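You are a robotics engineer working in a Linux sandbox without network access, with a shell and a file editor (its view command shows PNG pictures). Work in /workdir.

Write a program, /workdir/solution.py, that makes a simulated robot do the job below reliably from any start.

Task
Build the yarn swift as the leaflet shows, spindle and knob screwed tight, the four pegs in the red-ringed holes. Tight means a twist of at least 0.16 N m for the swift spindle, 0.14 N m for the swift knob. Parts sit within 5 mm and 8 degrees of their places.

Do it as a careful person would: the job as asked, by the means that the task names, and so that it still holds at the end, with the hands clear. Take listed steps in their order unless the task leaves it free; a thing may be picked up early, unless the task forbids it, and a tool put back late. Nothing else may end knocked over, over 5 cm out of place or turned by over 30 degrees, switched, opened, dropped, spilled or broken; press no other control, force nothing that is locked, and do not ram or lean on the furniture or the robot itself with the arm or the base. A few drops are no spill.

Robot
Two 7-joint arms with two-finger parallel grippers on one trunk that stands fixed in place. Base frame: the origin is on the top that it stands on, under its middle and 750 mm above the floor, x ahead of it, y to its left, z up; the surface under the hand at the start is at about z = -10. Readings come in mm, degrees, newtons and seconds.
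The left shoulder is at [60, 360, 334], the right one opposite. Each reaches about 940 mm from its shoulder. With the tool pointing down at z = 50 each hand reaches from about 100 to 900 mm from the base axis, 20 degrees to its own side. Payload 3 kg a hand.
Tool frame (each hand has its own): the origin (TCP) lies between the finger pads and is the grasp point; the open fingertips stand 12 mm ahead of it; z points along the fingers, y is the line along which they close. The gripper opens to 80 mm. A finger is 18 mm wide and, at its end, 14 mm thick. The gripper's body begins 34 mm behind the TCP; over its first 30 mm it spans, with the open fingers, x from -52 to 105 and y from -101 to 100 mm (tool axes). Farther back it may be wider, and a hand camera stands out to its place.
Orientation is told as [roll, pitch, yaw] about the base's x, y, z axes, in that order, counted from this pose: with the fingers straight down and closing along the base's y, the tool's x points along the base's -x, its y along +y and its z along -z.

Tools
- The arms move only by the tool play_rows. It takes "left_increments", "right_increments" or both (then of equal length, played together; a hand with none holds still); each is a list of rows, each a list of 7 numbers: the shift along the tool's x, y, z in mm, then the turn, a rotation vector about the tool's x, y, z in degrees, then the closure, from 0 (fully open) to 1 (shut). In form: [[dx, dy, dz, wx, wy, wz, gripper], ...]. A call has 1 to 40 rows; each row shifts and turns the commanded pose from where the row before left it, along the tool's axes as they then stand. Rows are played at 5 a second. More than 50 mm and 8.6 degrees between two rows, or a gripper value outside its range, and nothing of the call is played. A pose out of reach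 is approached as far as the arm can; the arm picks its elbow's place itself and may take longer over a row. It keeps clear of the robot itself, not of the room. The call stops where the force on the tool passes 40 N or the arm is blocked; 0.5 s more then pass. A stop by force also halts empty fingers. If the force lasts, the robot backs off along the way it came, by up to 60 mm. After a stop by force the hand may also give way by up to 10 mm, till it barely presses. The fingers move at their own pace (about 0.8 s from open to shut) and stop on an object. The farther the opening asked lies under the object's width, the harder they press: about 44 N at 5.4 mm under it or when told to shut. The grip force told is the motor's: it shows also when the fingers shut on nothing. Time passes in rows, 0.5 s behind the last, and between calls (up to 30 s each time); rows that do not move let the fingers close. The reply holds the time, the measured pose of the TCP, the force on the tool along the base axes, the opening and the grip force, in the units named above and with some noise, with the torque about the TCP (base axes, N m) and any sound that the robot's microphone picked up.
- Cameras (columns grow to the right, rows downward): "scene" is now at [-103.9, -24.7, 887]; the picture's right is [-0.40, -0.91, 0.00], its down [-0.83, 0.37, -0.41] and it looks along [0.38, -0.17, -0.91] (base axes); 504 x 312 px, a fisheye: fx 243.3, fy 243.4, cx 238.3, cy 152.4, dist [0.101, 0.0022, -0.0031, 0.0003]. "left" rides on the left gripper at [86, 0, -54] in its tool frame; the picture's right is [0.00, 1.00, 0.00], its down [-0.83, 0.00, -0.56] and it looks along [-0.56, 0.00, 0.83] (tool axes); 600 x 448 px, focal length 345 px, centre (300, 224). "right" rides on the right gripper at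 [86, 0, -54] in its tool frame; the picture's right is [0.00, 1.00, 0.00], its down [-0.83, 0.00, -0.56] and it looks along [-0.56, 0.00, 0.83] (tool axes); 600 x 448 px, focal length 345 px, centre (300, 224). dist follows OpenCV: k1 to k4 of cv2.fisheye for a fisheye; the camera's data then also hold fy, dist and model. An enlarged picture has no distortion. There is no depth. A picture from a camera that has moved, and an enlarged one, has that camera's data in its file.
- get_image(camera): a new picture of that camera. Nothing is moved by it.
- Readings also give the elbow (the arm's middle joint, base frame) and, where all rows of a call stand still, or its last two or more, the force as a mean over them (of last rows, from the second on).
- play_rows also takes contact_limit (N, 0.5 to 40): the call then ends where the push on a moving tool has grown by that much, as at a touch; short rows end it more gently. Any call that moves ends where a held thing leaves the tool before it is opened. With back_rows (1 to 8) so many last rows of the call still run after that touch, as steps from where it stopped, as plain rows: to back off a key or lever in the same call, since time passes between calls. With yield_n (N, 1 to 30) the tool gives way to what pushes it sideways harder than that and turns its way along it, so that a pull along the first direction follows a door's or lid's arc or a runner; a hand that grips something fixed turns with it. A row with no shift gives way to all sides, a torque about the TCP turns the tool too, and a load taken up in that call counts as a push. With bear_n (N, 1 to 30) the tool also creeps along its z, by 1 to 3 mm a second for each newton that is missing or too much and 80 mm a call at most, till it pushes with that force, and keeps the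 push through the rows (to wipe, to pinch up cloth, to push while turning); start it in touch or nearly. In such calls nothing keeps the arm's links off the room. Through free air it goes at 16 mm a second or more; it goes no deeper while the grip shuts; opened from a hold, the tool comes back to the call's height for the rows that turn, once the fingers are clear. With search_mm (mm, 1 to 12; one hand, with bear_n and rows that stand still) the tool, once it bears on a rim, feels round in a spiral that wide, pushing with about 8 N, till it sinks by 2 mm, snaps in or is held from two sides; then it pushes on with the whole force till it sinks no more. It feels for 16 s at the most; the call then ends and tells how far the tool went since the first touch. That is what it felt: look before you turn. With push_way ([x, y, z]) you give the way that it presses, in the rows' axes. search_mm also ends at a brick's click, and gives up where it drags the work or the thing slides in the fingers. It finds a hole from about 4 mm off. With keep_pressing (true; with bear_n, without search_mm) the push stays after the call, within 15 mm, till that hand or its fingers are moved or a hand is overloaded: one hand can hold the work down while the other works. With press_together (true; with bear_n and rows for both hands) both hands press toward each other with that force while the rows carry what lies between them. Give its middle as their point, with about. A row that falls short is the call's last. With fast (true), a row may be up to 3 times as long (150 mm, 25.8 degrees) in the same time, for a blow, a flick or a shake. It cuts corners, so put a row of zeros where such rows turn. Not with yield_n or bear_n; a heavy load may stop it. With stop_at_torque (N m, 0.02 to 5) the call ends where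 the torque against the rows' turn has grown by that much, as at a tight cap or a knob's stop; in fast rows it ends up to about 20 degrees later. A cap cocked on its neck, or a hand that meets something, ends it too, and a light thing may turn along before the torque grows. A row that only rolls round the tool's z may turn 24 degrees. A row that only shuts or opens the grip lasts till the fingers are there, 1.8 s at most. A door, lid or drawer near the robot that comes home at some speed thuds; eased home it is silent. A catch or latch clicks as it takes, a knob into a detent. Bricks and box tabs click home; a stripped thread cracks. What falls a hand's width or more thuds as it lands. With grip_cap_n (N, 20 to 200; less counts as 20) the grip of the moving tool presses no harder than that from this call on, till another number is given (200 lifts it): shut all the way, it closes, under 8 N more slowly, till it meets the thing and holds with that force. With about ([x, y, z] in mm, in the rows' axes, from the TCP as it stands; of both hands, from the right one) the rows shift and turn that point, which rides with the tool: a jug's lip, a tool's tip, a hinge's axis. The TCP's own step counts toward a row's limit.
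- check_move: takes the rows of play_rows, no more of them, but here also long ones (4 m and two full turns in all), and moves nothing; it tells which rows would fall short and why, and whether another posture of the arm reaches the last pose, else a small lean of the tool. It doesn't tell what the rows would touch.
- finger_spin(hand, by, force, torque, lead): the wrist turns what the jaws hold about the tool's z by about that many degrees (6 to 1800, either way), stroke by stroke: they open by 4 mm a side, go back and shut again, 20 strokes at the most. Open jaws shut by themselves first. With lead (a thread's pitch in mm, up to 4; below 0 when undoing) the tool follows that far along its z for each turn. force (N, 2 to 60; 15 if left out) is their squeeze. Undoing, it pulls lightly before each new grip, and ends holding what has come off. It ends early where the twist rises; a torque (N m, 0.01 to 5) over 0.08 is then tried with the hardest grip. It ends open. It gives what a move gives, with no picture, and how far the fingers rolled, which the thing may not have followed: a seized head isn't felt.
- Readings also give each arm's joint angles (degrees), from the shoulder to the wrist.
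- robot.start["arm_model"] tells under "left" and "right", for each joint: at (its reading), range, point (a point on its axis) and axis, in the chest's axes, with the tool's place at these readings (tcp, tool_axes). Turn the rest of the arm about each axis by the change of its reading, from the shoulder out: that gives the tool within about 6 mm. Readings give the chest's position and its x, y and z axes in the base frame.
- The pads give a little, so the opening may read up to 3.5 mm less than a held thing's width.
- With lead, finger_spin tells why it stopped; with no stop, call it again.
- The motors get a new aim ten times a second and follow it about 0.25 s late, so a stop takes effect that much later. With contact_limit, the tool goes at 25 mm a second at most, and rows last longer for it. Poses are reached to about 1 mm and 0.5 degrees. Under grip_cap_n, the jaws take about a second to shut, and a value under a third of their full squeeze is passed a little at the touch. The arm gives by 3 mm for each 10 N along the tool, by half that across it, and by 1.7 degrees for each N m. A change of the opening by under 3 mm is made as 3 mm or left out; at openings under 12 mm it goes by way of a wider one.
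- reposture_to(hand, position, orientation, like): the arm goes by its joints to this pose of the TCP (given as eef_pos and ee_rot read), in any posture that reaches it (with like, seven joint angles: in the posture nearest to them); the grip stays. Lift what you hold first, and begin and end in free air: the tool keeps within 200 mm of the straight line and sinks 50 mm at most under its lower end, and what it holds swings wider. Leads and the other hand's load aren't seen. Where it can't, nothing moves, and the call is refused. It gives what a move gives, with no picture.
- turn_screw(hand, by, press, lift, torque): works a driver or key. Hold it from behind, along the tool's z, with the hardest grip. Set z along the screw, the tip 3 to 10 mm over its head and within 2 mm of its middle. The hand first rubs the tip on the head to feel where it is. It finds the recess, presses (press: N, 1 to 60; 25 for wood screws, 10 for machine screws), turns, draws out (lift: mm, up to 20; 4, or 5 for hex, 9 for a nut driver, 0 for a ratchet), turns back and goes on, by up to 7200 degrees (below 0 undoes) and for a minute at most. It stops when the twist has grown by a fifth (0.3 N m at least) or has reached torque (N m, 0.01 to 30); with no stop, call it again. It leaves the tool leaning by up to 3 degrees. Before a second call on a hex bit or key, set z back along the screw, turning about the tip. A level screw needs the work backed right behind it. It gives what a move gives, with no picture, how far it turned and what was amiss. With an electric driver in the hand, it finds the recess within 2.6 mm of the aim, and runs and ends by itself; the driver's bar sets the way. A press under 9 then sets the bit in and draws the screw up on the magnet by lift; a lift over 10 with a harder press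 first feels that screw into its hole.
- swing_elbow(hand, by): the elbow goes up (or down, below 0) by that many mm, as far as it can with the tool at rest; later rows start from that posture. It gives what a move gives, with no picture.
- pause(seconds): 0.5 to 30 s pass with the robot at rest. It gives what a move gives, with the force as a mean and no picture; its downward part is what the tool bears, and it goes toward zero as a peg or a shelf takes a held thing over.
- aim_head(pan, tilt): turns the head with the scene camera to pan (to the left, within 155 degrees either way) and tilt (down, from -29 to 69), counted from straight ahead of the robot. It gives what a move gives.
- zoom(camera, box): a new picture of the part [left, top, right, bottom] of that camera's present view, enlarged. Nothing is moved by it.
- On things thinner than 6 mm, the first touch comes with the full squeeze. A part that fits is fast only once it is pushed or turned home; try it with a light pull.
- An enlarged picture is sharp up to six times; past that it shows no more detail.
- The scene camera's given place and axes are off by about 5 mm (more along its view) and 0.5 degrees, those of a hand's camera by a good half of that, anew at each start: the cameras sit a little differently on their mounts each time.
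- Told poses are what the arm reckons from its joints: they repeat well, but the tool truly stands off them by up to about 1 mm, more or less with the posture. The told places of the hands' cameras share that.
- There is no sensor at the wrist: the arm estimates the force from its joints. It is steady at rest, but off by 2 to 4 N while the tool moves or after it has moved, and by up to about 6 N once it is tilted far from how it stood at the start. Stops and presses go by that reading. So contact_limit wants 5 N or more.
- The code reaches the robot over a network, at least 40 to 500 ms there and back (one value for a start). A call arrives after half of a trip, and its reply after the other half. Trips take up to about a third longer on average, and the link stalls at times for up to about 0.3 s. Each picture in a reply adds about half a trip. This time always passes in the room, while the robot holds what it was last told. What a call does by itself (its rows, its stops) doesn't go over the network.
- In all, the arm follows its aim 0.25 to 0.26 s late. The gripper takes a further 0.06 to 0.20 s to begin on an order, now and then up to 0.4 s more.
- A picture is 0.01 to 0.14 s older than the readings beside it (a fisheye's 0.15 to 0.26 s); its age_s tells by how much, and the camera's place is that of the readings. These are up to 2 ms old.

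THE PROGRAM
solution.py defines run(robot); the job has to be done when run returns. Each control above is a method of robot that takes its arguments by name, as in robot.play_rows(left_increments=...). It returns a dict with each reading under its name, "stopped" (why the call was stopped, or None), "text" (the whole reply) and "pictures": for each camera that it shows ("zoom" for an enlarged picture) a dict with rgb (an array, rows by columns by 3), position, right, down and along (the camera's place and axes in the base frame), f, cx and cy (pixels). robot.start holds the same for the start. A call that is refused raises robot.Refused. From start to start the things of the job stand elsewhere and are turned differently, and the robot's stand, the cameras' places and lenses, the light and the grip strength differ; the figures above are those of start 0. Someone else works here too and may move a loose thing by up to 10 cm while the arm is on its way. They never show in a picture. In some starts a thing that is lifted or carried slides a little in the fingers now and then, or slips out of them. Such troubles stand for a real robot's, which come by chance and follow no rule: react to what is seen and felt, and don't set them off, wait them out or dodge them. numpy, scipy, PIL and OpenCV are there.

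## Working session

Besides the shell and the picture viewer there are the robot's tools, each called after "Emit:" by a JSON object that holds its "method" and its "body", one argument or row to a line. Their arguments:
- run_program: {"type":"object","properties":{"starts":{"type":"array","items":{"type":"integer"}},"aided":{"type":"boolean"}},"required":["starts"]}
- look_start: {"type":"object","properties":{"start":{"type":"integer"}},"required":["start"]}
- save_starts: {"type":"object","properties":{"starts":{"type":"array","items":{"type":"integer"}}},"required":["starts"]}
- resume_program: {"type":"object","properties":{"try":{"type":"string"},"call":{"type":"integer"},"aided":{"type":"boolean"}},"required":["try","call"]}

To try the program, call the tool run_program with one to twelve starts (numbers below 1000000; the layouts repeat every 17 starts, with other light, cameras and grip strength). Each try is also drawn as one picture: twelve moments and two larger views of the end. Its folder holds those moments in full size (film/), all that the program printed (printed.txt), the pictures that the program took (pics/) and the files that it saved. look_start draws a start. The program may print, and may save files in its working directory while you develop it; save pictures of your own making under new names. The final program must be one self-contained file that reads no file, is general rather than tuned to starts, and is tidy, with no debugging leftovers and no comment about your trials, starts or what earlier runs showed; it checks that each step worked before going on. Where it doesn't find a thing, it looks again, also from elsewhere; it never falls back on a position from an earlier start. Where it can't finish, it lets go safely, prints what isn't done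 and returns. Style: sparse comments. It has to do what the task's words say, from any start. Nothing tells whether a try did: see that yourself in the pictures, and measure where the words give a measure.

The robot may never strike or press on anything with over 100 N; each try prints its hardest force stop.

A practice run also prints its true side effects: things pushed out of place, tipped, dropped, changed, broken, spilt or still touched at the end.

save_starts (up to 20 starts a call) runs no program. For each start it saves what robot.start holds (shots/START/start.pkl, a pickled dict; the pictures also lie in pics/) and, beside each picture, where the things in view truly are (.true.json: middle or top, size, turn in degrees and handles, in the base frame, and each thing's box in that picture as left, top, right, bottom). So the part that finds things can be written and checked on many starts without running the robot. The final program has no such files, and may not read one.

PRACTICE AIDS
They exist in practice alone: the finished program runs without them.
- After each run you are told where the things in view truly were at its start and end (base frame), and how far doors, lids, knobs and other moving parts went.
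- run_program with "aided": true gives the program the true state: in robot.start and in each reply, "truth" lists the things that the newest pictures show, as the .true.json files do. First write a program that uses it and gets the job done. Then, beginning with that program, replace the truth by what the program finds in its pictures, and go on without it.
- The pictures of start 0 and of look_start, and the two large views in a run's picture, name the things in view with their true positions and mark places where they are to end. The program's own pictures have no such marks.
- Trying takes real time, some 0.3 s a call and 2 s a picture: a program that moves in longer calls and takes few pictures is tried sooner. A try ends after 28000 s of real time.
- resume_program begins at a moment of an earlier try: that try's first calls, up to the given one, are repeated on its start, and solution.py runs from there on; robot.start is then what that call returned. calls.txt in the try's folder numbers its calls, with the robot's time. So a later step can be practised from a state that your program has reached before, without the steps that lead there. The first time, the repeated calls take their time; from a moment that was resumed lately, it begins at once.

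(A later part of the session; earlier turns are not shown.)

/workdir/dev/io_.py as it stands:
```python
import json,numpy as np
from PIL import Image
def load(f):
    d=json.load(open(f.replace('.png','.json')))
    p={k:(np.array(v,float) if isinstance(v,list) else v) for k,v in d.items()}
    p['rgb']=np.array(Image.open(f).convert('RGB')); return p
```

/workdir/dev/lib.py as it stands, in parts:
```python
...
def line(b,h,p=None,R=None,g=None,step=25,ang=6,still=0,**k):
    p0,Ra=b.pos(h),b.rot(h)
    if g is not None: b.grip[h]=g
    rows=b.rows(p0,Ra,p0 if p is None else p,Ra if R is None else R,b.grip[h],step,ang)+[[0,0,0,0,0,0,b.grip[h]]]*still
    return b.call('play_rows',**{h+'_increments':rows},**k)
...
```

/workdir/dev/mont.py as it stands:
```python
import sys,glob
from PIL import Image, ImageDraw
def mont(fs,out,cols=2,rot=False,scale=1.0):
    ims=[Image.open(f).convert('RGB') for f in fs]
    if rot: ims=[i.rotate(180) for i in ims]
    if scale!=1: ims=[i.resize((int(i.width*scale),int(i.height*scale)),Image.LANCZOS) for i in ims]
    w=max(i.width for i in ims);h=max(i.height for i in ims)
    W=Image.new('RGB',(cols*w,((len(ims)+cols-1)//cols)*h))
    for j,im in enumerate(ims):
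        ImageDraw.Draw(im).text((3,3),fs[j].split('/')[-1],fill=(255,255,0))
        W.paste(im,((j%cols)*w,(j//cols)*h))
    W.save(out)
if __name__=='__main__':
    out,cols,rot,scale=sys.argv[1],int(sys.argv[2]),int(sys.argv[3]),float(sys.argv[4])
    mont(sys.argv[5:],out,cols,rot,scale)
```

View /tmp/m1.png

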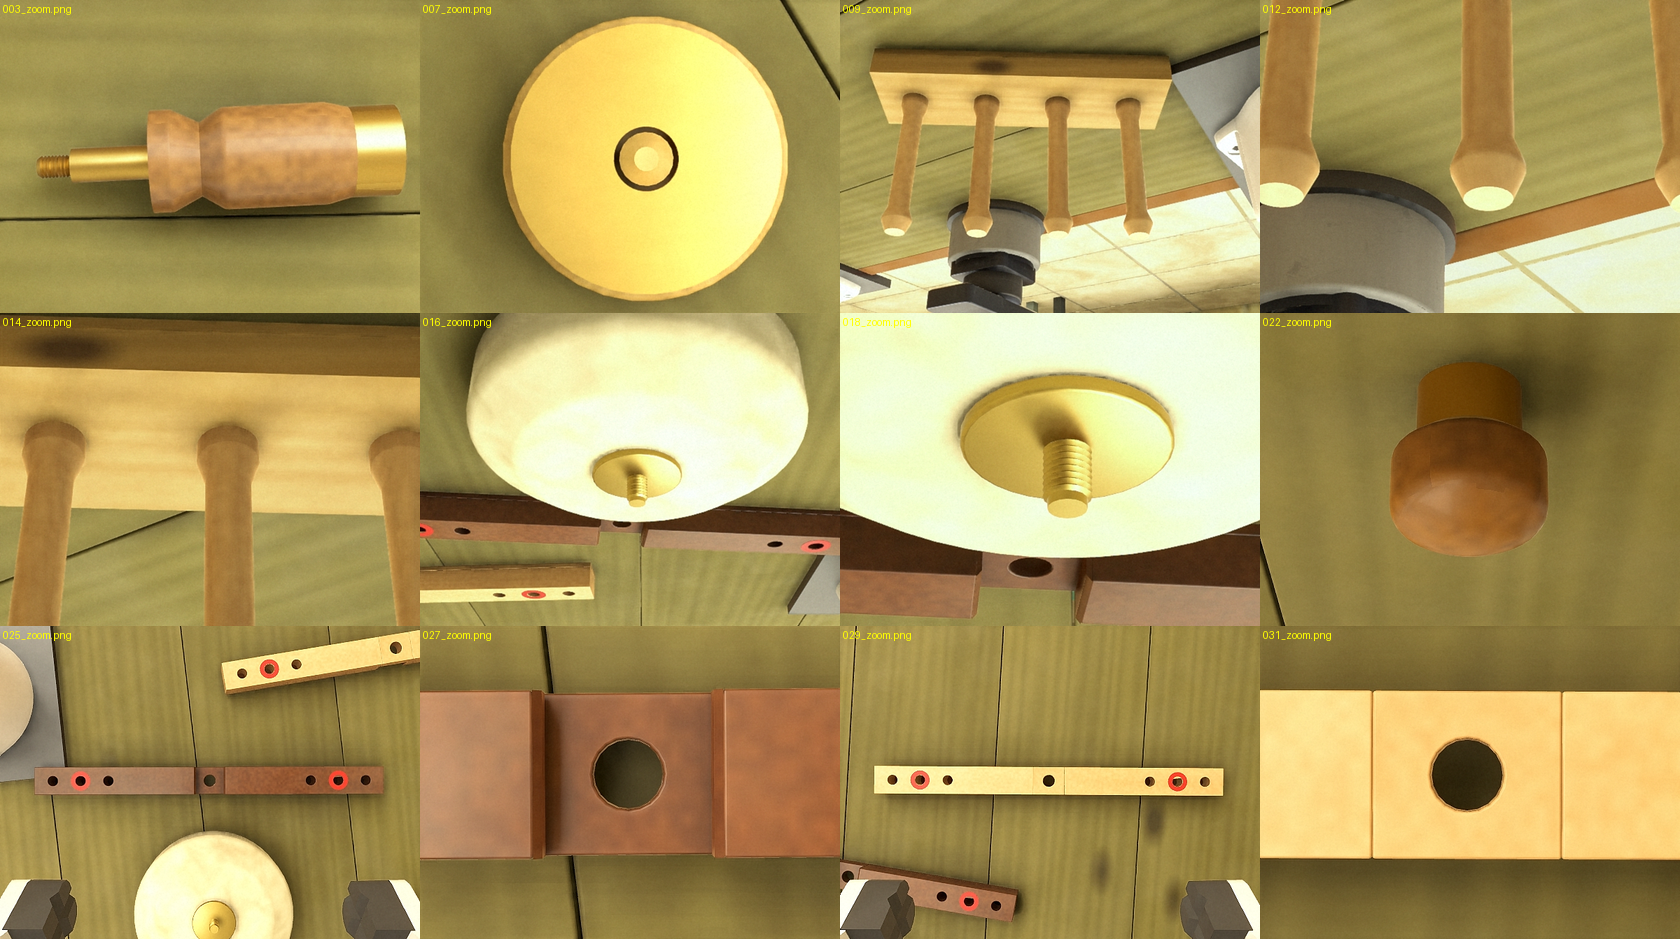

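```bash
cd /workdir; for d in runs/*; do echo $d $(ls $d/pics/*.png | wc -l) $(ls $d/pics/*.png | xargs -n1 basename | tr '\n' ' ' | cut -c1-260); done; cat runs/008_start12/pics/003_zoom.json; echo; cat shots/0/pics/000_scene.json; ls runs/009_start12 runs/009_start12/film
```

```text
runs/002_start11 4 000_left.png 000_right.png 000_scene.png 003_scene.png
runs/003_start11 13 000_left.png 000_right.png 000_scene.png 003_right.png 004_zoom.png 005_zoom.png 006_zoom.png 007_zoom.png 010_right.png 011_zoom.png 012_zoom.png 013_zoom.png 014_zoom.png
runs/004_start11 22 000_left.png 000_right.png 000_scene.png 003_right.png 004_zoom.png 006_zoom.png 008_right.png 009_zoom.png 012_right.png 013_zoom.png 015_right.png 016_zoom.png 019_right.png 020_zoom.png 024_left.png 025_zoom.png 027_left.png 028_zoom.png 030_left.png 032_zo
runs/005_start11 7 000_left.png 000_right.png 000_scene.png 011_left.png 013_left.png 016_left.png 017_right.png
runs/007_start12 5 000_left.png 000_right.png 000_scene.png 010_left.png 014_right.png
runs/008_start12 16 000_left.png 000_right.png 000_scene.png 003_zoom.png 007_zoom.png 009_zoom.png 012_zoom.png 014_zoom.png 016_zoom.png 018_zoom.png 022_zoom.png 025_zoom.png 027_zoom.png 029_zoom.png 031_zoom.png 034_zoom.png
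runs/009_start12 15 000_left.png 000_right.png 000_scene.png 011_left.png 012_right.png 015_left.png 019_left.png 021_right.png 024_left.png 025_right.png 029_zoom.png 030_zoom.png 033_zoom.png 036_zoom.png 039_zoom.png
runs/010_start12 0
runs/011_start12 0
runs/012_start12 0
runs/013_start12 0
runs/014_start12 10 091_scene.png 101_right.png 105_right.png 109_right.png 118_left.png 123_left.png 126_left.png 134_left.png 139_left.png 142_left.png
runs/015_start12 3 144_left.png 147_scene.png 155_right.png
runs/016_start12 0
runs/017_start12 5 218_scene.png 225_scene.png 227_right.png 228_zoom.png 242_scene.png
{"position": [464.5, -187.1, 270.1], "right": [0.0017, 1.0, 0.006], "down": [1.0, -0.0017, 0.0032], "along": [0.0032, 0.006, -1.0], "f": 1029.2, "cx": 306.0, "cy": 227.0, "age_s": 0.032}
{"position": [-103.9, -24.7, 887.0], "right": [-0.4039, -0.9148, 0.0], "down": [-0.8338, 0.3682, -0.4115], "along": [0.3764, -0.1662, -0.9114], "f": 243.3, "cx": 238.3, "cy": 152.4, "fy": 243.4, "dist": [0.101, 0.0022, -0.0031, 0.0003], "model": "fisheye", "age_s": 0.208}runs/009_start12:
calls.txt
film
film.png
pics
printed.txt
solution.py

runs/009_start12/film:
00_0s.png
01_7s.png
02_16s.png
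03_16s.png
04_23s.png
05_28s.png
06_34s.png
07_100s.png
08_162s.png
09_162s.png
10_229s.png
11_229s.pngls: cannot access 'runs/010_start12/pics/*.png': No such file or directory
ls: cannot access 'runs/010_start12/pics/*.png': No such file or directory
basename: missing operand
Try 'basename --help' for more information.
ls: cannot access 'runs/011_start12/pics/*.png': No such file or directory
ls: cannot access 'runs/011_start12/pics/*.png': No such file or directory
basename: missing operand
Try 'basename --help' for more information.
ls: cannot access 'runs/012_start12/pics/*.png': No such file or directory
ls: cannot access 'runs/012_start12/pics/*.png': No such file or directory
basename: missing operand
Try 'basename --help' for more information.
ls: cannot access 'runs/013_start12/pics/*.png': No such file or directory
ls: cannot access 'runs/013_start12/pics/*.png': No such file or directory
basename: missing operand
Try 'basename --help' for more information.
ls: cannot access 'runs/016_start12/pics/*.png': No such file or directory
ls: cannot access 'runs/016_start12/pics/*.png': No such file or directory
basename: missing operand
Try 'basename --help' for more information.
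```

```bash
cd /workdir; python3 dev/mont.py /tmp/m1.png 3 0 0.9 runs/009_start12/pics/{011_left,012_right,015_left,019_left,021_right,024_left,025_right,029_zoom,030_zoom}.png
```

```text
(no output)
```

View /tmp/m1.png

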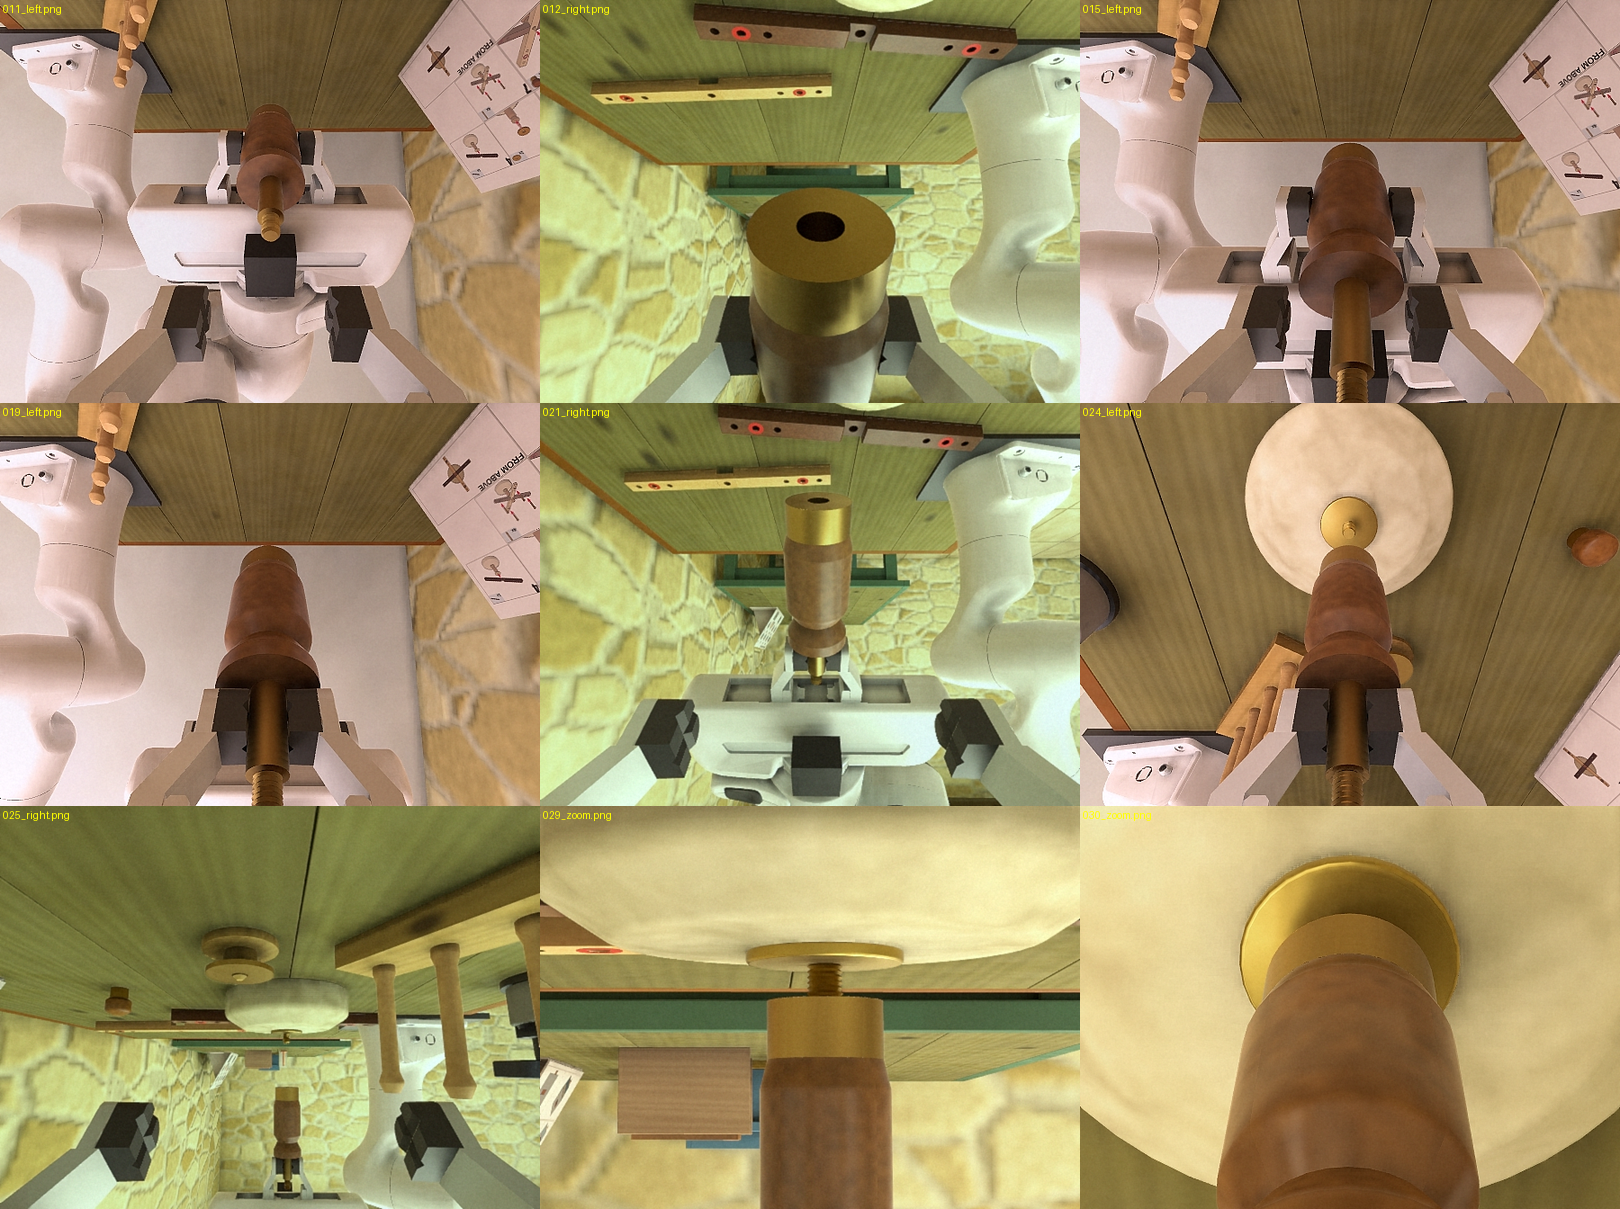

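```bash
mkdir -p /workdir/src && cd /workdir/src && cat > p1_geometry.py <<'E'
"""Builds the yarn swift: spindle, washer, dark arm, pale arm, knob and four pegs.

Things are found by matching the edges of their shapes in the pictures. Each move is planned
against a model of the arms and the things, and each step is checked by sight or touch.
Lengths are in mm, angles in degrees, poses are 4 x 4 matrices in the base frame.
"""
import itertools

import cv2
import numpy as np
from numpy.linalg import inv, norm
from scipy.spatial.transform import Rotation

X, Y, Z = np.eye(3)
DOWN = np.diag([-1., 1., -1., 1.])


class Setback(Exception):
    """A step did not work out and may be tried again."""


# ---------------------------------------------------------------- geometry

def unit(v):
    return v / np.maximum(norm(v, axis=-1, keepdims=True), 1e-9)


def dot(a, b):
    return (a * b).sum(-1)


def shift(*p):
    T = np.eye(4)
    T[:3, 3] = np.ravel(p)
    return T


def spin(axis, angle=1.):
    T = np.eye(4)
    T[:3, :3] = Rotation.from_rotvec(np.multiply(axis, angle), degrees=True).as_matrix()
    return T


def frame(origin, z, x):
    T = shift(origin)
    z = unit(np.array(z, float))
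    x = unit(x - z * dot(z, np.array(x)))
    T[:3, :3] = np.stack([x, np.cross(z, x), z], 1)
    return T


def carry(T, points):
    return np.asarray(points) @ np.swapaxes(T[..., :3, :3], -1, -2) + (
        T[..., None, :3, 3] if T.ndim > 2 else T[:3, 3])


def rotvec(T):
    return Rotation.from_matrix(T[..., :3, :3]).as_rotvec(degrees=True)


def heading(v):
    return np.degrees(np.arctan2(v[1], v[0]))


def lean(T):
    return np.degrees(np.arccos(np.clip(T[2, 2], -1, 1)))


def between(A, B, step, angle=8.):
    """Poses on the straight way from A to B, both included."""
    turn, way = rotvec(inv(A) @ B), B[:3, 3] - A[:3, 3]
    count = int(np.ceil(max(norm(way) / step, norm(turn) / angle, 1)))
    return [shift(way * t) @ A @ spin(turn, t) for t in np.linspace(0, 1, count + 1)]


def solid_distance(points, solids):
    """Distance to the nearest solid; a solid is (pose, half sizes, radius added in its plan)."""
    if not solids:
        return np.full(points.shape[:-1], 1e3)
    poses, half, radius = (np.array(part, np.float32) for part in zip(*solids))
    flat = points.reshape(-1, 3).astype(np.float32)
    local = (flat - poses[:, None, :3, 3]) @ poses[:, :3, :3]
    x, y, z = np.moveaxis(abs(local) - half[:, None], -1, 0)

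    def corner(a, b):
        return np.hypot(np.maximum(a, 0), np.maximum(b, 0)) + np.minimum(np.maximum(a, b), 0)
    return corner(corner(x, y) - radius[:, None], z).min(0).reshape(points.shape[:-1])


def drum(radius, low, high, x=0., y=0.):
    return shift(x, y, (low + high) / 2), np.array([0, 0, (high - low) / 2]), radius


def brick(low, high, radius=0.):
    return shift(np.add(low, high) / 2), np.subtract(high, low) / 2, radius

E
cat > p4_kinematics.py <<'E'

# ---------------------------------------------------------------- the robot's body

SIDES = {'left': 1, 'right': -1}
LOWEST = np.array([-164, -99, -164, 6, -164, -33, -209.])
HIGHEST = np.array([164, 99, 164, 174, 164, 179, 119.])
UPPER_ARM, ELBOW, FOREARM, WRIST, HAND = 316., 82.5, 384., 88., 207.
FIXTURES = [drum(55, -20, 75), brick((-100, -32, 75), (80, 32, 135)), drum(70, -20, 1000, x=-135)]
for _y in (-360, 360):
    FIXTURES += [brick((-100, _y - 95, -20), (150, _y + 95, 5)), drum(60, 0, 390, 60, _y),
                 brick((-25, _y - 5, 0), (60, _y + 5, 130), 70)]
HAND_BALLS = np.array(
    [(0, y, z, 21) for y in range(-81, 82, 27) for z in (-55, -78)]
    + [(-34, 0, -66, 21), (48, 0, -66, 22), (87, 0, -58, 27), (0, -55, -125, 30), (0, 55, -125, 30)]
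    + [(0, 0, z, 48) for z in (-130, -175, -225)], float)


def finger_balls(gap):
    return np.array([(0, side * (gap / 2 + out), z, r) for side in (-1, 1)
                     for out, z, r in ((7, 4, 8.5), (9, -10, 10.5), (13, -25, 13))])


def turned(v, axis, angle):
    a = np.radians(angle)[:, None]
    return v * np.cos(a) + np.cross(axis, v) * np.sin(a) + axis * dot(axis, v)[:, None] * (1 - np.cos(a))


def signed_angle(a, b, axis):
    return np.degrees(np.arctan2(dot(np.cross(a, b), axis), dot(a, b)))


class Linkage:
    """Kinematics of one arm, for many postures at once."""

    def __init__(self, side):
        self.shoulder = np.array([60., 360. * side, 334.])
        self.sense = np.array([-side, 1] * 3 + [-side], float)

    def chain(self, q):
        """A point on each joint's axis, the axes, and the tool's pose."""
        q = np.atleast_2d(q) * self.sense
        axes = [np.tile(Y, (len(q), 1)), np.tile(Z, (len(q), 1))]
        for angle in q.T:
            axes.append(turned(axes[-2], axes[-1], angle))
        _, a1, a2, a3, a4, a5, a6, z, y = axes
        shoulder = self.shoulder + 0 * a1
        elbow = shoulder + UPPER_ARM * a3 + ELBOW * np.cross(a4, a3)
        wrist = elbow + FOREARM * a5 - ELBOW * np.cross(a4, a5)
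        flange = wrist - WRIST * np.cross(a6, z)
        tool = np.tile(np.eye(4), (len(q), 1, 1))
        tool[:, :3] = np.stack([np.cross(y, z), y, z, flange + HAND * z], -1)
        return (np.stack([shoulder] * 3 + [elbow, wrist, wrist, flange], 1),
                np.stack([a1, a2, a3, a4, a5, a6, z], 1), tool)

    def balls(self, q):
        """Balls that cover the links, the shoulder's two first, and the tool's pose."""
        points, axes, tool = self.chain(q)
        joint, along, offset, radius = np.array([
            (0, 1, -65, 60), (0, 1, 65, 60), (0, 2, 220, 62), (3, 3, -45, 62), (3, 3, 45, 62),
            (4, 4, -290, 62), (4, 4, -210, 62), (4, 4, -130, 62), (4, 5, -50, 55), (4, 5, 50, 55)]).T
        middle = points[:, joint] + axes[:, along] * offset[:, None]
        return np.dstack([middle, np.tile(radius, (len(tool), 1))]), tool

    def postures(self, T, step=2.):
        """All postures that put the tool at T, stepping through the last joint."""
        q7 = np.tile(np.arange(LOWEST[6], HIGHEST[6], step) * self.sense[6], 2)
        branch = np.repeat([1, -1], len(q7) // 2)
        x, y, z, p = T[:3].T
        cos, sin = np.cos(np.radians(q7))[:, None], np.sin(np.radians(q7))[:, None]
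        x6, a6 = cos * x - sin * y, sin * x + cos * y
        span = p - HAND * z + WRIST * x6 - self.shoulder
        a, b = UPPER_ARM * FOREARM - ELBOW ** 2, (UPPER_ARM + FOREARM) * ELBOW
        with np.errstate(invalid='ignore'):
            stretch = (dot(span, span) - UPPER_ARM ** 2 - FOREARM ** 2) / 2 - ELBOW ** 2
            q4 = np.arctan2(b, a) + np.arccos(stretch / np.hypot(a, b))
            cos, sin = np.cos(q4)[:, None], np.sin(q4)[:, None]
            ahead = UPPER_ARM * cos + ELBOW * sin + FOREARM
            q6 = np.arctan2(-dot(span, x6), span @ z) + branch * np.arccos(
                ahead[:, 0] / np.hypot(dot(span, x6), span @ z))
        a5 = np.cos(q6)[:, None] * z - np.sin(q6)[:, None] * x6
        across = (span - ahead * a5) / (ELBOW * cos - UPPER_ARM * sin - ELBOW)
        a4, a3 = np.cross(a5, across), cos * a5 - sin * across
        found = []
        for way in (1, -1):
            q1 = np.arctan2(way * a3[:, 1], way * a3[:, 0])
            a2 = np.stack([-np.sin(q1), np.cos(q1), 0 * q1], 1)
            found.append(np.stack([
                np.degrees(q1), way * np.degrees(np.arccos(np.clip(a3[:, 2], -1, 1))),
                signed_angle(a2, a4, a3), np.degrees(q4), signed_angle(a4, a6, a5),
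                (np.degrees(q6) + 90) % 360 - 90, q7], 1))
        q = np.vstack(found) * self.sense
        return q[((q > LOWEST) & (q < HIGHEST)).all(1)]

    def follow(self, q, T):
        """The postures after a short move of the tool to T, and by how much they miss it."""
        for _ in range(3):
            points, axes, tool = self.chain(q)
            miss = np.hstack([(T[:3, 3] - tool[:, :3, 3]) / 300,
                              np.radians(rotvec(T @ np.swapaxes(tool, 1, 2) * (np.arange(4) < 3)))])
            J = np.dstack([np.cross(axes, tool[:, None, :3, 3] - points) / 300, axes])
            step = J @ np.linalg.solve(np.swapaxes(J, 1, 2) @ J + 1e-4 * np.eye(6), miss[..., None])
            q = q + np.degrees(step[..., 0]) * self.sense
        return q, norm(miss, axis=1) * 300


def strain(q):
    """How awkward a posture is: elbow swung aside, or joints near their ends."""
    room = np.minimum(q - LOWEST, HIGHEST - q) - [6, 6, 6, 3, 6, 6, 6]
    cost = abs(q) @ [.02, 0, .15, 0, .1, 0, 0] + 12 * (np.clip(1 - room / [25, 15, 25, 8, 25, 20, 25], 0, 1) ** 2).sum(-1)
    return cost + .15 * np.maximum(abs(q[..., 0]) - 100, 0) + np.where(room.min(-1) < 0, np.inf, 0)

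E
cat > /tmp/t1.py <<'E'
import sys,time; sys.path.insert(0,'/workdir/dev')
exec(open('/workdir/src/p1_geometry.py').read()+open('/workdir/src/p4_kinematics.py').read())
import kin,pickle
s=pickle.load(open('/workdir/shots/0/start.pkl','rb'))
for h in SIDES:
    L=Linkage(SIDES[h]); q=np.array(s[h+'_joint angles'])
    P,A,T=L.chain(q); print(T[0].round(2),s[h+'_eef_pos'])
    t=time.time();Q=L.postures(T[0]); print(len(Q),time.time()-t,abs(L.chain(Q)[2]-T).max())
    G=shift(10,20,-30)@T[0]@spin(Z,8)
    t=time.time();q2,m=L.follow(Q[::20],G);print(time.time()-t,m.round(2),abs(L.chain(q2)[2]-G).max())
E
python3 /tmp/t1.py
```

```text
[[ -1.     0.     0.   485.52]
 [  0.     1.    -0.   -19.03]
 [ -0.    -0.    -1.   277.79]
 [  0.     0.     0.     1.  ]] [484.8, -19.3, 277.0]
86 0.0006194114685058594 1.2505552149377763e-12
0.0016045570373535156 [0.01 0.01 0.02 0.05 0.02] 0.14687912436984682
[[  -1.      0.     -0.    337.82]
 [   0.      1.     -0.   -407.58]
 [   0.     -0.     -1.    293.37]
 [   0.      0.      0.      1.  ]] [337.9, -407.6, 293.6]
98 0.00040459632873535156 3.410605131648481e-13
0.0011625289916992188 [0.   0.03 0.02 0.03 0.01] 0.1437659978443311
```

```bash
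cd /workdir/src && python3 - <<'E'
s=open('p4_kinematics.py').read()
s=s.replace("""            miss = np.hstack([(T[:3, 3] - tool[:, :3, 3]) / 300,
                              np.radians(rotvec(T @ np.swapaxes(tool, 1, 2) * (np.arange(4) < 3)))])
""","""            miss = np.hstack([(T[:3, 3] - tool[:, :3, 3]) / 300, np.radians(rotvec(T @ inv(tool)))])
""")
open('p4_kinematics.py','w').write(s)
E
python3 /tmp/t1.py; cd /workdir; python3 dev/mont.py /tmp/m1.png 3 0 0.9 runs/004_start11/pics/{004,006,009,013,016,020,025,028,032}_zoom.png
```

```text
[[ -1.     0.     0.   485.52]
 [  0.     1.    -0.   -19.03]
 [ -0.    -0.    -1.   277.79]
 [  0.     0.     0.     1.  ]] [484.8, -19.3, 277.0]
86 0.000591278076171875 1.2505552149377763e-12
0.0013670921325683594 [0.   0.01 0.01 0.03 0.01] 6.433342150558019e-06
[[  -1.      0.     -0.    337.82]
 [   0.      1.     -0.   -407.58]
 [   0.     -0.     -1.    293.37]
 [   0.      0.      0.      1.  ]] [337.9, -407.6, 293.6]
98 0.0003993511199951172 3.410605131648481e-13
0.00103759765625 [0.02 0.02 0.02 0.02 0.02] 3.3423500553908525e-06
```

View /tmp/m1.png

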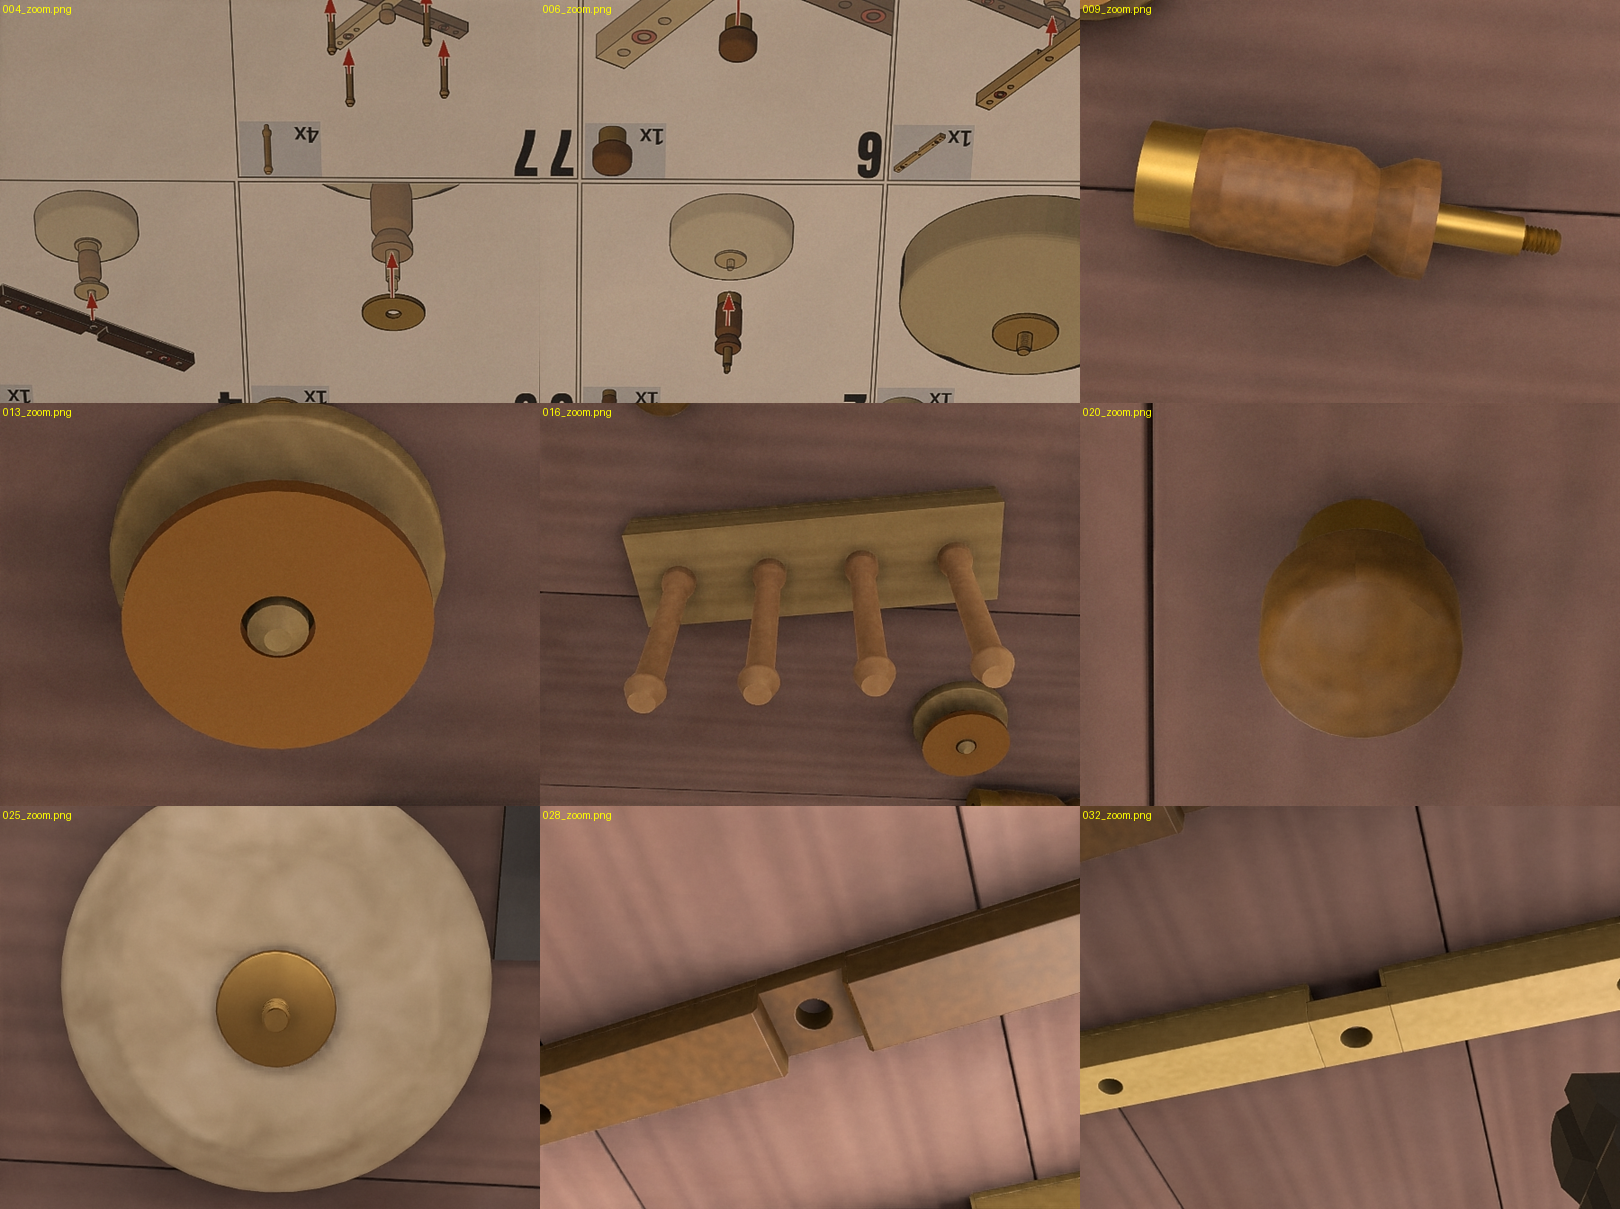

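```bash
cd /workdir/src && cat > p2_shapes.py <<'E'

# ---------------------------------------------------------------- shapes, at the kit's nominal size

def circle(radius, height, step, x=0.):
    a = np.linspace(0, 2 * np.pi, max(12, int(2 * np.pi * radius / step)), endpoint=False)
    cos, sin = np.cos(a), np.sin(a)
    return np.stack([x + radius * cos, radius * sin, height + 0 * a, -sin, cos, 0 * a], 1)


def stroke(a, b, step):
    a, way = np.array(a, float), np.subtract(b, a)
    count = max(1, int(round(norm(way) / step)))
    t = (np.arange(count)[:, None] + .5) / count
    return np.hstack([a + t * way, np.tile(unit(way), (count, 1))])


class Shape:
    """Gives its edges as rows of a point and a direction."""

    def edges(self, eye, step):
        edges = np.vstack(self.outline(eye, step))
        rays = edges[:, None, :3] + unit(eye - edges[:, None, :3]) * np.geomspace(.6, 130, 30)[:, None]
        return edges[~self.holds(*np.moveaxis(rays, -1, 0)).any(1)]


class Turned(Shape):
    """A turned part. Its profile lists radius, height and whether a line shows there."""

    def __init__(self, profile, solids, rings=()):
        self.r, self.h, self.line = np.array([(0, profile[0][1], 0), *profile, (0, profile[-1][1], 0)]).T
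        self.solids, self.rings = solids, rings
        self.length, self.radius = self.h[-1], self.r.max()

    def holds(self, x, y, z):
        return np.hypot(x, y) < np.interp(z, self.h + 1e-4 * np.arange(len(self.h)), self.r) - .25

    def outline(self, eye, step):
        r, h, dr, dh = self.r, self.h, np.diff(self.r), np.diff(self.h)
        parts = [circle(*ring, step) for ring in self.rings]
        for i in range(1, len(r) - 1):
            ring = circle(r[i], h[i], step)
            reach = ring[:, :2] @ eye[:2] / r[i] - r[i]
            below, above = (dh[k] * reach > dr[k] * (eye[2] - h[i]) for k in (i - 1, i))
            parts.append(ring[(below != above) | (below & (self.line[i] > 0))])
            if dh[i] > 0:
                cos = (r[i] + dr[i] / dh[i] * (eye[2] - h[i])) / max(norm(eye[:2]), 1e-6)
                for a in np.arctan2(eye[1], eye[0]) + np.arccos(cos) * np.array([-1, 1]) if abs(cos) < 1 else ():
                    parts.append(stroke(*[(r[k] * np.cos(a), r[k] * np.sin(a), h[k]) for k in (i, i + 1)], step))
        return parts


class Bar(Shape):
    """An arm of the swift, along x, with its notch up or down."""
    HOLES, THICK = (110, 140, 170), 22.
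    solids = [brick((-190, -15, 0), (190, 15, 22))]

    def __init__(self, notch_up):
        self.notch_up = notch_up

    def holds(self, x, y, z):
        notch = (abs(x) < 16) & ((z > 10.7) if self.notch_up else (z < 11.3))
        return (abs(x) < 189.7) & (abs(y) < 14.7) & (z > .3) & (z < 21.7) & ~notch

    def outline(self, eye, step):
        back, face = (0, 22) if self.notch_up else (22, 0)
        parts = [circle(6.5, 11 if self.notch_up else 22, step / 2)]
        for s in (-1, 1):
            parts += [circle(5.5, 22, step / 2, s * x) for x in self.HOLES]
            parts += [circle(10.5, 22, step / 2, s * 140), stroke((-190, s * 15, back), (190, s * 15, back), step * 2),
                      stroke((-15, s * 15, 11), (15, s * 15, 11), step), stroke((s * 17, -15, 22), (s * 17, 15, 22), step)]
            parts += [stroke((s * 17, y, face), (s * 190, y, face), step * 2) for y in (-15, 15)]
            parts += [stroke((s * 190, -15, z), (s * 190, 15, z), step) for z in (0, 22)]
        return parts


class Easel(Shape):
    """The leaflet's board: its lower edge lies along x and it leans back toward y."""
    solids = [(shift(0, 88, 129) @ spin(X, 58), np.array([205, 152, 10]), 0.)]

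    def holds(self, x, y, z):
        return z < -1

    def outline(self, eye, step):
        corners = [(-203, 0, 5), (203, 0, 5), (203, 158, 256), (-203, 158, 256)]
        return [stroke(corners[i - 1], corners[i], step) for i in range(4)]


SHAPES = {
    'foot': Turned([(83, 0, 0), (85, 2, 0), (85, 36, 0), (80, 42, 0), (55, 50, 0), (24, 50, 1), (24, 53, 1),
                    (5, 53, 0), (5, 67, 0), (4, 67, 0), (4, 70, 1)],
                   [drum(85, 0, 40), drum(68, 0, 49), drum(24, 0, 53), drum(5, 0, 70)]),
    'spindle': Turned([(16, 0, 1), (16, 16, 1), (18, 25, 0), (18, 60, 0), (13, 68, 0), (18, 78, 0), (18, 86, 1),
                       (6, 86, 0), (6, 113.5, 1), (4, 113.5, 0), (4, 125, 1)],
                      [drum(18, 0, 86), drum(6, 0, 125)]),
    'washer': Turned([(28, 0, 1), (28, 4, 1)], [drum(28, 0, 4)], rings=[(6.5, 4)]),
    'knob': Turned([(11, 0, 1), (11, 16, 0), (16, 19, 0), (16, 29, 0), (12, 34, 0), (6, 36, 0)], [drum(16, 0, 36)]),
    'peg': Turned([(3.5, 0, 0), (5, 2.5, 0), (5, 16, 0), (8.5, 16, 1), (8.5, 20, 0), (6.5, 28, 0), (6.5, 100, 0),
                   (9.25, 108, 0), (6.2, 116, 1)], [drum(8.5, 16, 24), drum(6.5, 0, 116), drum(9.3, 104, 114)]),
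    'dark arm': Bar(notch_up=True),
    'pale arm': Bar(notch_up=False),
    'leaflet': Easel(),
}

E
cat > p3_vision.py <<'E'

# ---------------------------------------------------------------- seeing

class View:
    """One undistorted picture with its camera, and the solids that may hide things in it."""

    def __init__(self, picture, correction=np.eye(4), blockers=()):
        self.pose = correction @ frame(picture['position'], picture['along'], np.array(picture['right']))
        self.eye, self.f = self.pose[:3, 3], picture['f']
        self.middle = np.array([picture['cx'], picture['cy']]) - .5
        mix = np.array([[.33, .33, .33], [.8, -.8, 0], [.3, .3, -.6]], np.float32)
        colours = picture['rgb'].astype(np.float32) @ mix.T
        self.colours = colours / (np.median(colours[..., 0]) / 2 + 55)
        self.size = np.array(colours.shape[1::-1])
        self.blockers, self.blurs, self.fields = list(blockers), {}, {}

    def pixels(self, points, pose=None):
        p = carry(inv(self.pose if pose is None else pose), points)
        return self.middle + self.f * p[..., :2] / np.maximum(p[..., 2:], 1)

    def frames(self, points, margin=3):
        uv = self.pixels(points)
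        return ((uv > margin) & (uv < self.size - 1 - margin)).all(-1)

    def pixel_size(self, point):
        return max(dot(point - self.eye, self.pose[:3, 2]), 40) / self.f

    def normals(self, edges):
        along = self.pixels(edges[:, :3] + .1 * edges[:, 3:]) - self.pixels(edges[:, :3])
        return unit(along[:, ::-1] * [1, -1])

    def blurred(self, sigma):
        sigma = round(sigma, 1)
        if sigma not in self.blurs:
            self.blurs[sigma] = cv2.GaussianBlur(self.colours, (0, 0), sigma)
        return self.blurs[sigma]

    def field(self, spread):
        """The direction of the edges round each pixel, as a vector of twice their angle."""
        spread = 2 ** (round(2 * np.log2(spread)) / 2)
        if spread not in self.fields:
            sigma = max(.7, spread / 3)
            du, dv = (cv2.Sobel(self.blurred(sigma), -1, *way, scale=sigma / 8) for way in ((1, 0), (0, 1)))
            uu, vv, uv = dot(du, du), dot(dv, dv), dot(du, dv)
            field = np.dstack([uu - vv, 2 * uv]) / (uu + vv + .02 ** 2 + 3 * np.median(uu + vv))[..., None]
            self.fields[spread] = cv2.GaussianBlur(field, (0, 0), spread)
        return self.fields[spread]

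    def hides(self, points, solids):
        way, hidden = unit(self.eye - points), np.zeros(len(points), bool)
        far, t = norm(self.eye - points, axis=1) - 30, np.full(len(points), 1.5)
        for _ in range(24):
            room = solid_distance(points + way * np.minimum(t, far)[:, None], solids)
            hidden |= room < -.3
            t += np.maximum(room, 1.5 + .02 * t)
        return hidden

    def nearest_edges(self, edges, reach):
        """For each expected edge point: how far aside a real edge runs, and how clear that is."""
        step = max(1., reach / 6)
        offsets = np.arange(-int(reach / step) - 2, int(reach / step) + 3) * step
        normal = self.normals(edges)[:, None]
        spots = self.pixels(edges[:, :3])[:, None] + normal * offsets[:, None]
        left, middle, right = (
            cv2.remap(self.blurred(.7 * step), np.float32(spots + side * step * normal[..., ::-1] * [1, -1]), None,
                      cv2.INTER_LINEAR, borderMode=cv2.BORDER_REPLICATE) for side in (-1.5, 0, 1.5))
        strip = (left + middle + right) / 3
        slope = norm(strip[:, 2:] - strip[:, :-2], axis=-1) / 2
        before, peak, after = slope[:, :-2], slope[:, 1:-1], slope[:, 2:]
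        sharp = (peak >= before) & (peak > after) & (peak > norm(right - left, axis=-1)[:, 2:-2] / 2)
        aside = offsets[2:-2] + step * (after - before) / np.maximum(2 * (2 * peak - before - after), 1e-6)
        best = np.arange(len(edges)), (sharp * np.sqrt(peak) * np.exp(-(offsets[2:-2] / reach) ** 2)).argmax(1)
        clear = (sharp * peak ** 2 / (peak ** 2 + .018 ** 2))[best]
        return np.where(clear > 0, aside[best], 0), clear


def placed_edges(shape, T, scale, eye, step):
    edges = shape.edges(carry(inv(T), eye) / scale, step)
    return np.hstack([carry(T, edges[:, :3] * scale), edges[:, 3:] @ T[:3, :3].T])


def nudge(pivot, x):
    """A small move (shift, then rotation vector) given in the frame `pivot`."""
    return pivot @ shift(x[:3]) @ spin(x[3:6]) @ inv(pivot)


def solve(observe, spread, reach):
    """Finds the numbers x, expected at 0 +- spread, that lay the model's edges on the pictures' edges.

    observe(x) lists (view, edges, project), where project(x) gives those edges' pixels.
    Returns x and the share of the expected edges that was seen.
    """
    spread = np.array(spread, float)
    free, x = np.flatnonzero(spread), np.zeros(len(spread))
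    for window in reach * np.array([1, .7, .45, .25, .1, 0]):
        terms = []
        for view, edges, project in observe(x):
            if len(edges) < 6:
                continue
            size = view.pixel_size(edges[:, :3].mean(0))
            pixels = max(window / size, 2.5, .6 / size)
            aside, clear = view.nearest_edges(edges, pixels)
            normal, here = view.normals(edges), project(x)
            J = np.stack([dot(project(x + .001 * np.eye(len(x))[i]) - here, normal) / .001 for i in free], 1)
            terms.append(np.column_stack([aside, clear, np.full(len(edges), pixels / 3.5),
                                          np.full(len(edges), min(1, 40 / len(edges))), J]))
        if not terms:
            return x, 0.
        terms = np.vstack(terms)
        (aside, clear, noise, share), J = terms.T[:4], terms[:, 4:]
        miss = aside / 2
        for _ in range(5):
            weight = share * clear / (noise ** 2 + miss ** 2)
            step = np.linalg.solve((J.T * weight) @ J + np.diag(spread[free] ** -2),
                                   (J.T * weight) @ aside - x[free] / spread[free] ** 2)
            miss = aside - J @ step
        x[free] += step
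    return x, float((clear * np.exp(-(miss / noise / 1.6) ** 2)).sum() / (len(miss) + 6))


def visible_edges(view, shape, T, scale, others):
    edges = placed_edges(shape, T, scale, view.eye, np.clip(7 * view.pixel_size(T[:3, 3]), 1, 4))
    edges = edges[view.frames(edges[:, :3])]
    return edges[~view.hides(edges[:, :3], view.blockers + others)] if len(edges) else edges


def fit(views, shape, T, scale, spread, reach=3., pivot=None, others=()):
    """Refines a pose; spread is the doubt in its shift and turn about `pivot`. Returns pose and score."""
    pivot = shift(T[:3, 3]) if pivot is None else pivot

    def observe(x):
        now = nudge(pivot, x)
        for view in views:
            edges = visible_edges(view, shape, now @ T, scale, list(others))
            yield view, edges, lambda y: view.pixels(carry(nudge(pivot, y) @ inv(now), edges[:, :3]))

    x, score = solve(observe, spread, reach)
    return nudge(pivot, x) @ T, score


def search(view, shape, scale, rests, spots, slack=2.2):
    """Scores the shape in each resting pose, moved to each spot on the table; gives the best per spot."""
    best, which = np.full(len(spots), -1.), np.zeros(len(spots), int)
    tile = .2 * view.eye[2] + 10 * slack
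    tiles = np.unique(np.floor(spots[:, :2] / tile), axis=0, return_inverse=True)[1].ravel()
    for members in (np.flatnonzero(tiles == i) for i in range(tiles.max() + 1)):
        middle = spots[members].mean(0)
        moves = np.float32((spots[members] - middle) @ view.pose[:3, :3])
        field = view.field(slack / view.pixel_size(middle + rests[0][:3, 3]))
        for k, rest in enumerate(rests):
            edges = placed_edges(shape, shift(middle) @ rest, scale, view.eye, 2.5 * slack)
            edges = edges[::max(1, len(edges) // 60)]
            p = np.float32(carry(inv(view.pose), edges[:, :3]))
            zoom = np.float32(view.f) / np.maximum(p[:, 2] + moves[:, 2:], 1)
            u, v = ((p[:, i] + moves[:, i:i + 1]) * zoom + np.float32(view.middle[i]) for i in (0, 1))
            nu, nv = view.normals(edges).T
            wanted = np.float32(np.stack([nu * nu - nv * nv, 2 * nu * nv], 1)).ravel()
            score = cv2.remap(field, u, v, cv2.INTER_LINEAR).reshape(len(members), -1) @ wanted / len(edges)
            better = score > best[members]
            best[members[better]], which[members[better]] = score[better], k
    return best, which

E
cat > /workdir/dev/env.py <<'E'
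import glob,sys,json,time,pickle
sys.path.insert(0,'/workdir/dev')
exec(''.join(open(f).read() for f in sorted(glob.glob('/workdir/src/p*.py'))))
from io_ import load
from PIL import Image
def draw(view,rgb,edges,k=2,colour=(0,255,255)):
    im=rgb if rgb.shape[1]!=view.size[0] or k==1 else cv2.resize(rgb,None,fx=k,fy=k,interpolation=cv2.INTER_CUBIC)
    for u,v in view.pixels(edges[:,:3]):
        cv2.circle(im,(int(((u+.5)*k-.5)*8),int(((v+.5)*k-.5)*8)),8,colour,-1,cv2.LINE_AA,3)
    return im
def sheet(ims,cols,out,scale=1):
    h=max(i.shape[0] for i in ims);w=max(i.shape[1] for i in ims)
    W=np.zeros((((len(ims)+cols-1)//cols)*h,cols*w,3),np.uint8)
    for j,i in enumerate(ims): W[j//cols*h:j//cols*h+i.shape[0],j%cols*w:j%cols*w+i.shape[1]]=i
    if scale!=1: W=cv2.resize(W,None,fx=scale,fy=scale,interpolation=cv2.INTER_AREA)
    Image.fromarray(W).save(out)
E
cd /workdir; cat runs/008_start12/solution.py; cat runs/008_start12/printed.txt | cut -c1-200 | head -30; python3 -c "
import json
for t in json.load(open('shots/12/pics/000_scene.true.json'))['things']: print(t)"
```

```text
import sys; sys.path.insert(0,'/workdir/dev')
from lib import *
import json
def run(robot):
    b=Bot(robot)
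    T={t['name']:t for t in robot.start['truth']}
    json.dump(robot.start['truth'],open('truth.json','w'))
    def view(h,P,dist,yaw,pitch,half):
        p,R=look_pose(P,dist,yaw,pitch)
        if go(b,h,p,R): zoom_at(b,h,P,half)
    go(b,'left',[400,520,400],rpy(0,0,0))
    S=T['swift spindle']['centre']
    view('right',S,260,0,34,100)
    view('right',[360,-97,15],300,60,-25,55)
    view('right',[360,-97,15],260,60,34,60)
    view('right',[184,-184,60],380,150,-25,130)
    view('right',[184,-184,105],300,150,-25,60)
    view('right',[184,-184,25],350,150,-15,60)
    view('right',[311,92,45],330,90,-25,110)
    view('right',[311,92,55],300,90,-25,50)
    go(b,'right',[380,-400,400],rpy(0,0,0))
    view('left',[539,61,10],300,-90,-25,50)
    view('left',[322,238,14],400,-96,34,200)
    view('left',[322,238,14],260,-96,34,50)
    view('left',[544,365,14],400,-86,34,200)
    view('left',[544,365,14],260,-86,34,50)
    view('left',[544+145,365+10,14],260,-86,34,80)
refused [ 282. -233.  156.] it found no way there; nothing moved
{'name': 'limestone swift foot', 'centre': [311.0, 92.0, 28.0], 'size': [174.0, 174.0, 71.0], 'yaw': -90.0, 'tilt': 0, 'foot_top_z': [-8.0, 63.0], 'box': [143, 165, 188, 210]}
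{'name': 'brass washer', 'centre': [360.0, -97.0, 18.0], 'size': [57.0, 57.0, 4.0], 'yaw': -81.0, 'tilt': 0, 'foot_top_z': [16.0, 21.0], 'box': [197, 150, 211, 163]}
{'name': 'dark swift arm', 'centre': [322.0, 238.0, 3.0], 'size': [389.0, 31.0, 23.0], 'yaw': -6.0, 'tilt': 0, 'foot_top_z': [-8.0, 14.0], 'box': [121, 156, 147, 249]}
{'name': 'pale swift arm', 'centre': [544.0, 365.0, 3.0], 'size': [389.0, 31.0, 23.0], 'yaw': 4.0, 'tilt': 0, 'foot_top_z': [-8.0, 14.0], 'box': [82, 131, 109, 207]}
{'name': 'skein peg', 'centre': [239.0, -98.0, 56.0], 'size': [19.0, 19.0, 119.0], 'yaw': -122.0, 'tilt': 0, 'foot_top_z': [-3.0, 116.0], 'box': [211, 170, 218, 185]}
{'name': 'skein peg', 'centre': [211.0, -141.0, 56.0], 'size': [19.0, 19.0, 119.0], 'yaw': -122.0, 'tilt': 0, 'foot_top_z': [-3.0, 116.0], 'box': [225, 172, 231, 186]}
{'name': 'skein peg', 'centre': [184.0, -184.0, 56.0], 'size': [19.0, 19.0, 119.0], 'yaw': -122.0, 'tilt': 0, 'foot_top_z': [-3.0, 116.0], 'box': [239, 173, 245, 187]}
{'name': 'skein peg', 'centre': [156.0, -228.0, 56.0], 'size': [19.0, 19.0, 119.0], 'yaw': -122.0, 'tilt': 0, 'foot_top_z': [-3.0, 116.0], 'box': [254, 174, 260, 188]}
{'name': 'swift spindle', 'centre': [464.0, -186.0, 10.0], 'size': [37.0, 37.0, 128.0], 'yaw': 93.0, 'tilt': 90, 'foot_top_z': [-8.0, 29.0], 'box': [199, 124, 228, 139]}
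{'name': 'swift knob', 'centre': [539.0, 61.0, 10.0], 'size': [33.0, 33.0, 37.0], 'yaw': -107.0, 'tilt': 0, 'foot_top_z': [-8.0, 29.0], 'box': [151, 134, 159, 143]}
{'name': 'leaflet', 'centre': [740.0, -190.0, 118.0], 'size': [400.0, 183.0, 253.0], 'yaw': -91.0, 'tilt': 0, 'foot_top_z': [-8.0, 244.0], 'box': [133, 42, 237, 118]}
{'name': 'washer block', 'centre': [360.0, -97.0, 8.0], 'size': [66.0, 66.0, 33.0], 'yaw': -81.0, 'tilt': 0, 'foot_top_z': [-8.0, 25.0], 'box': [197, 155, 212, 167]}
```

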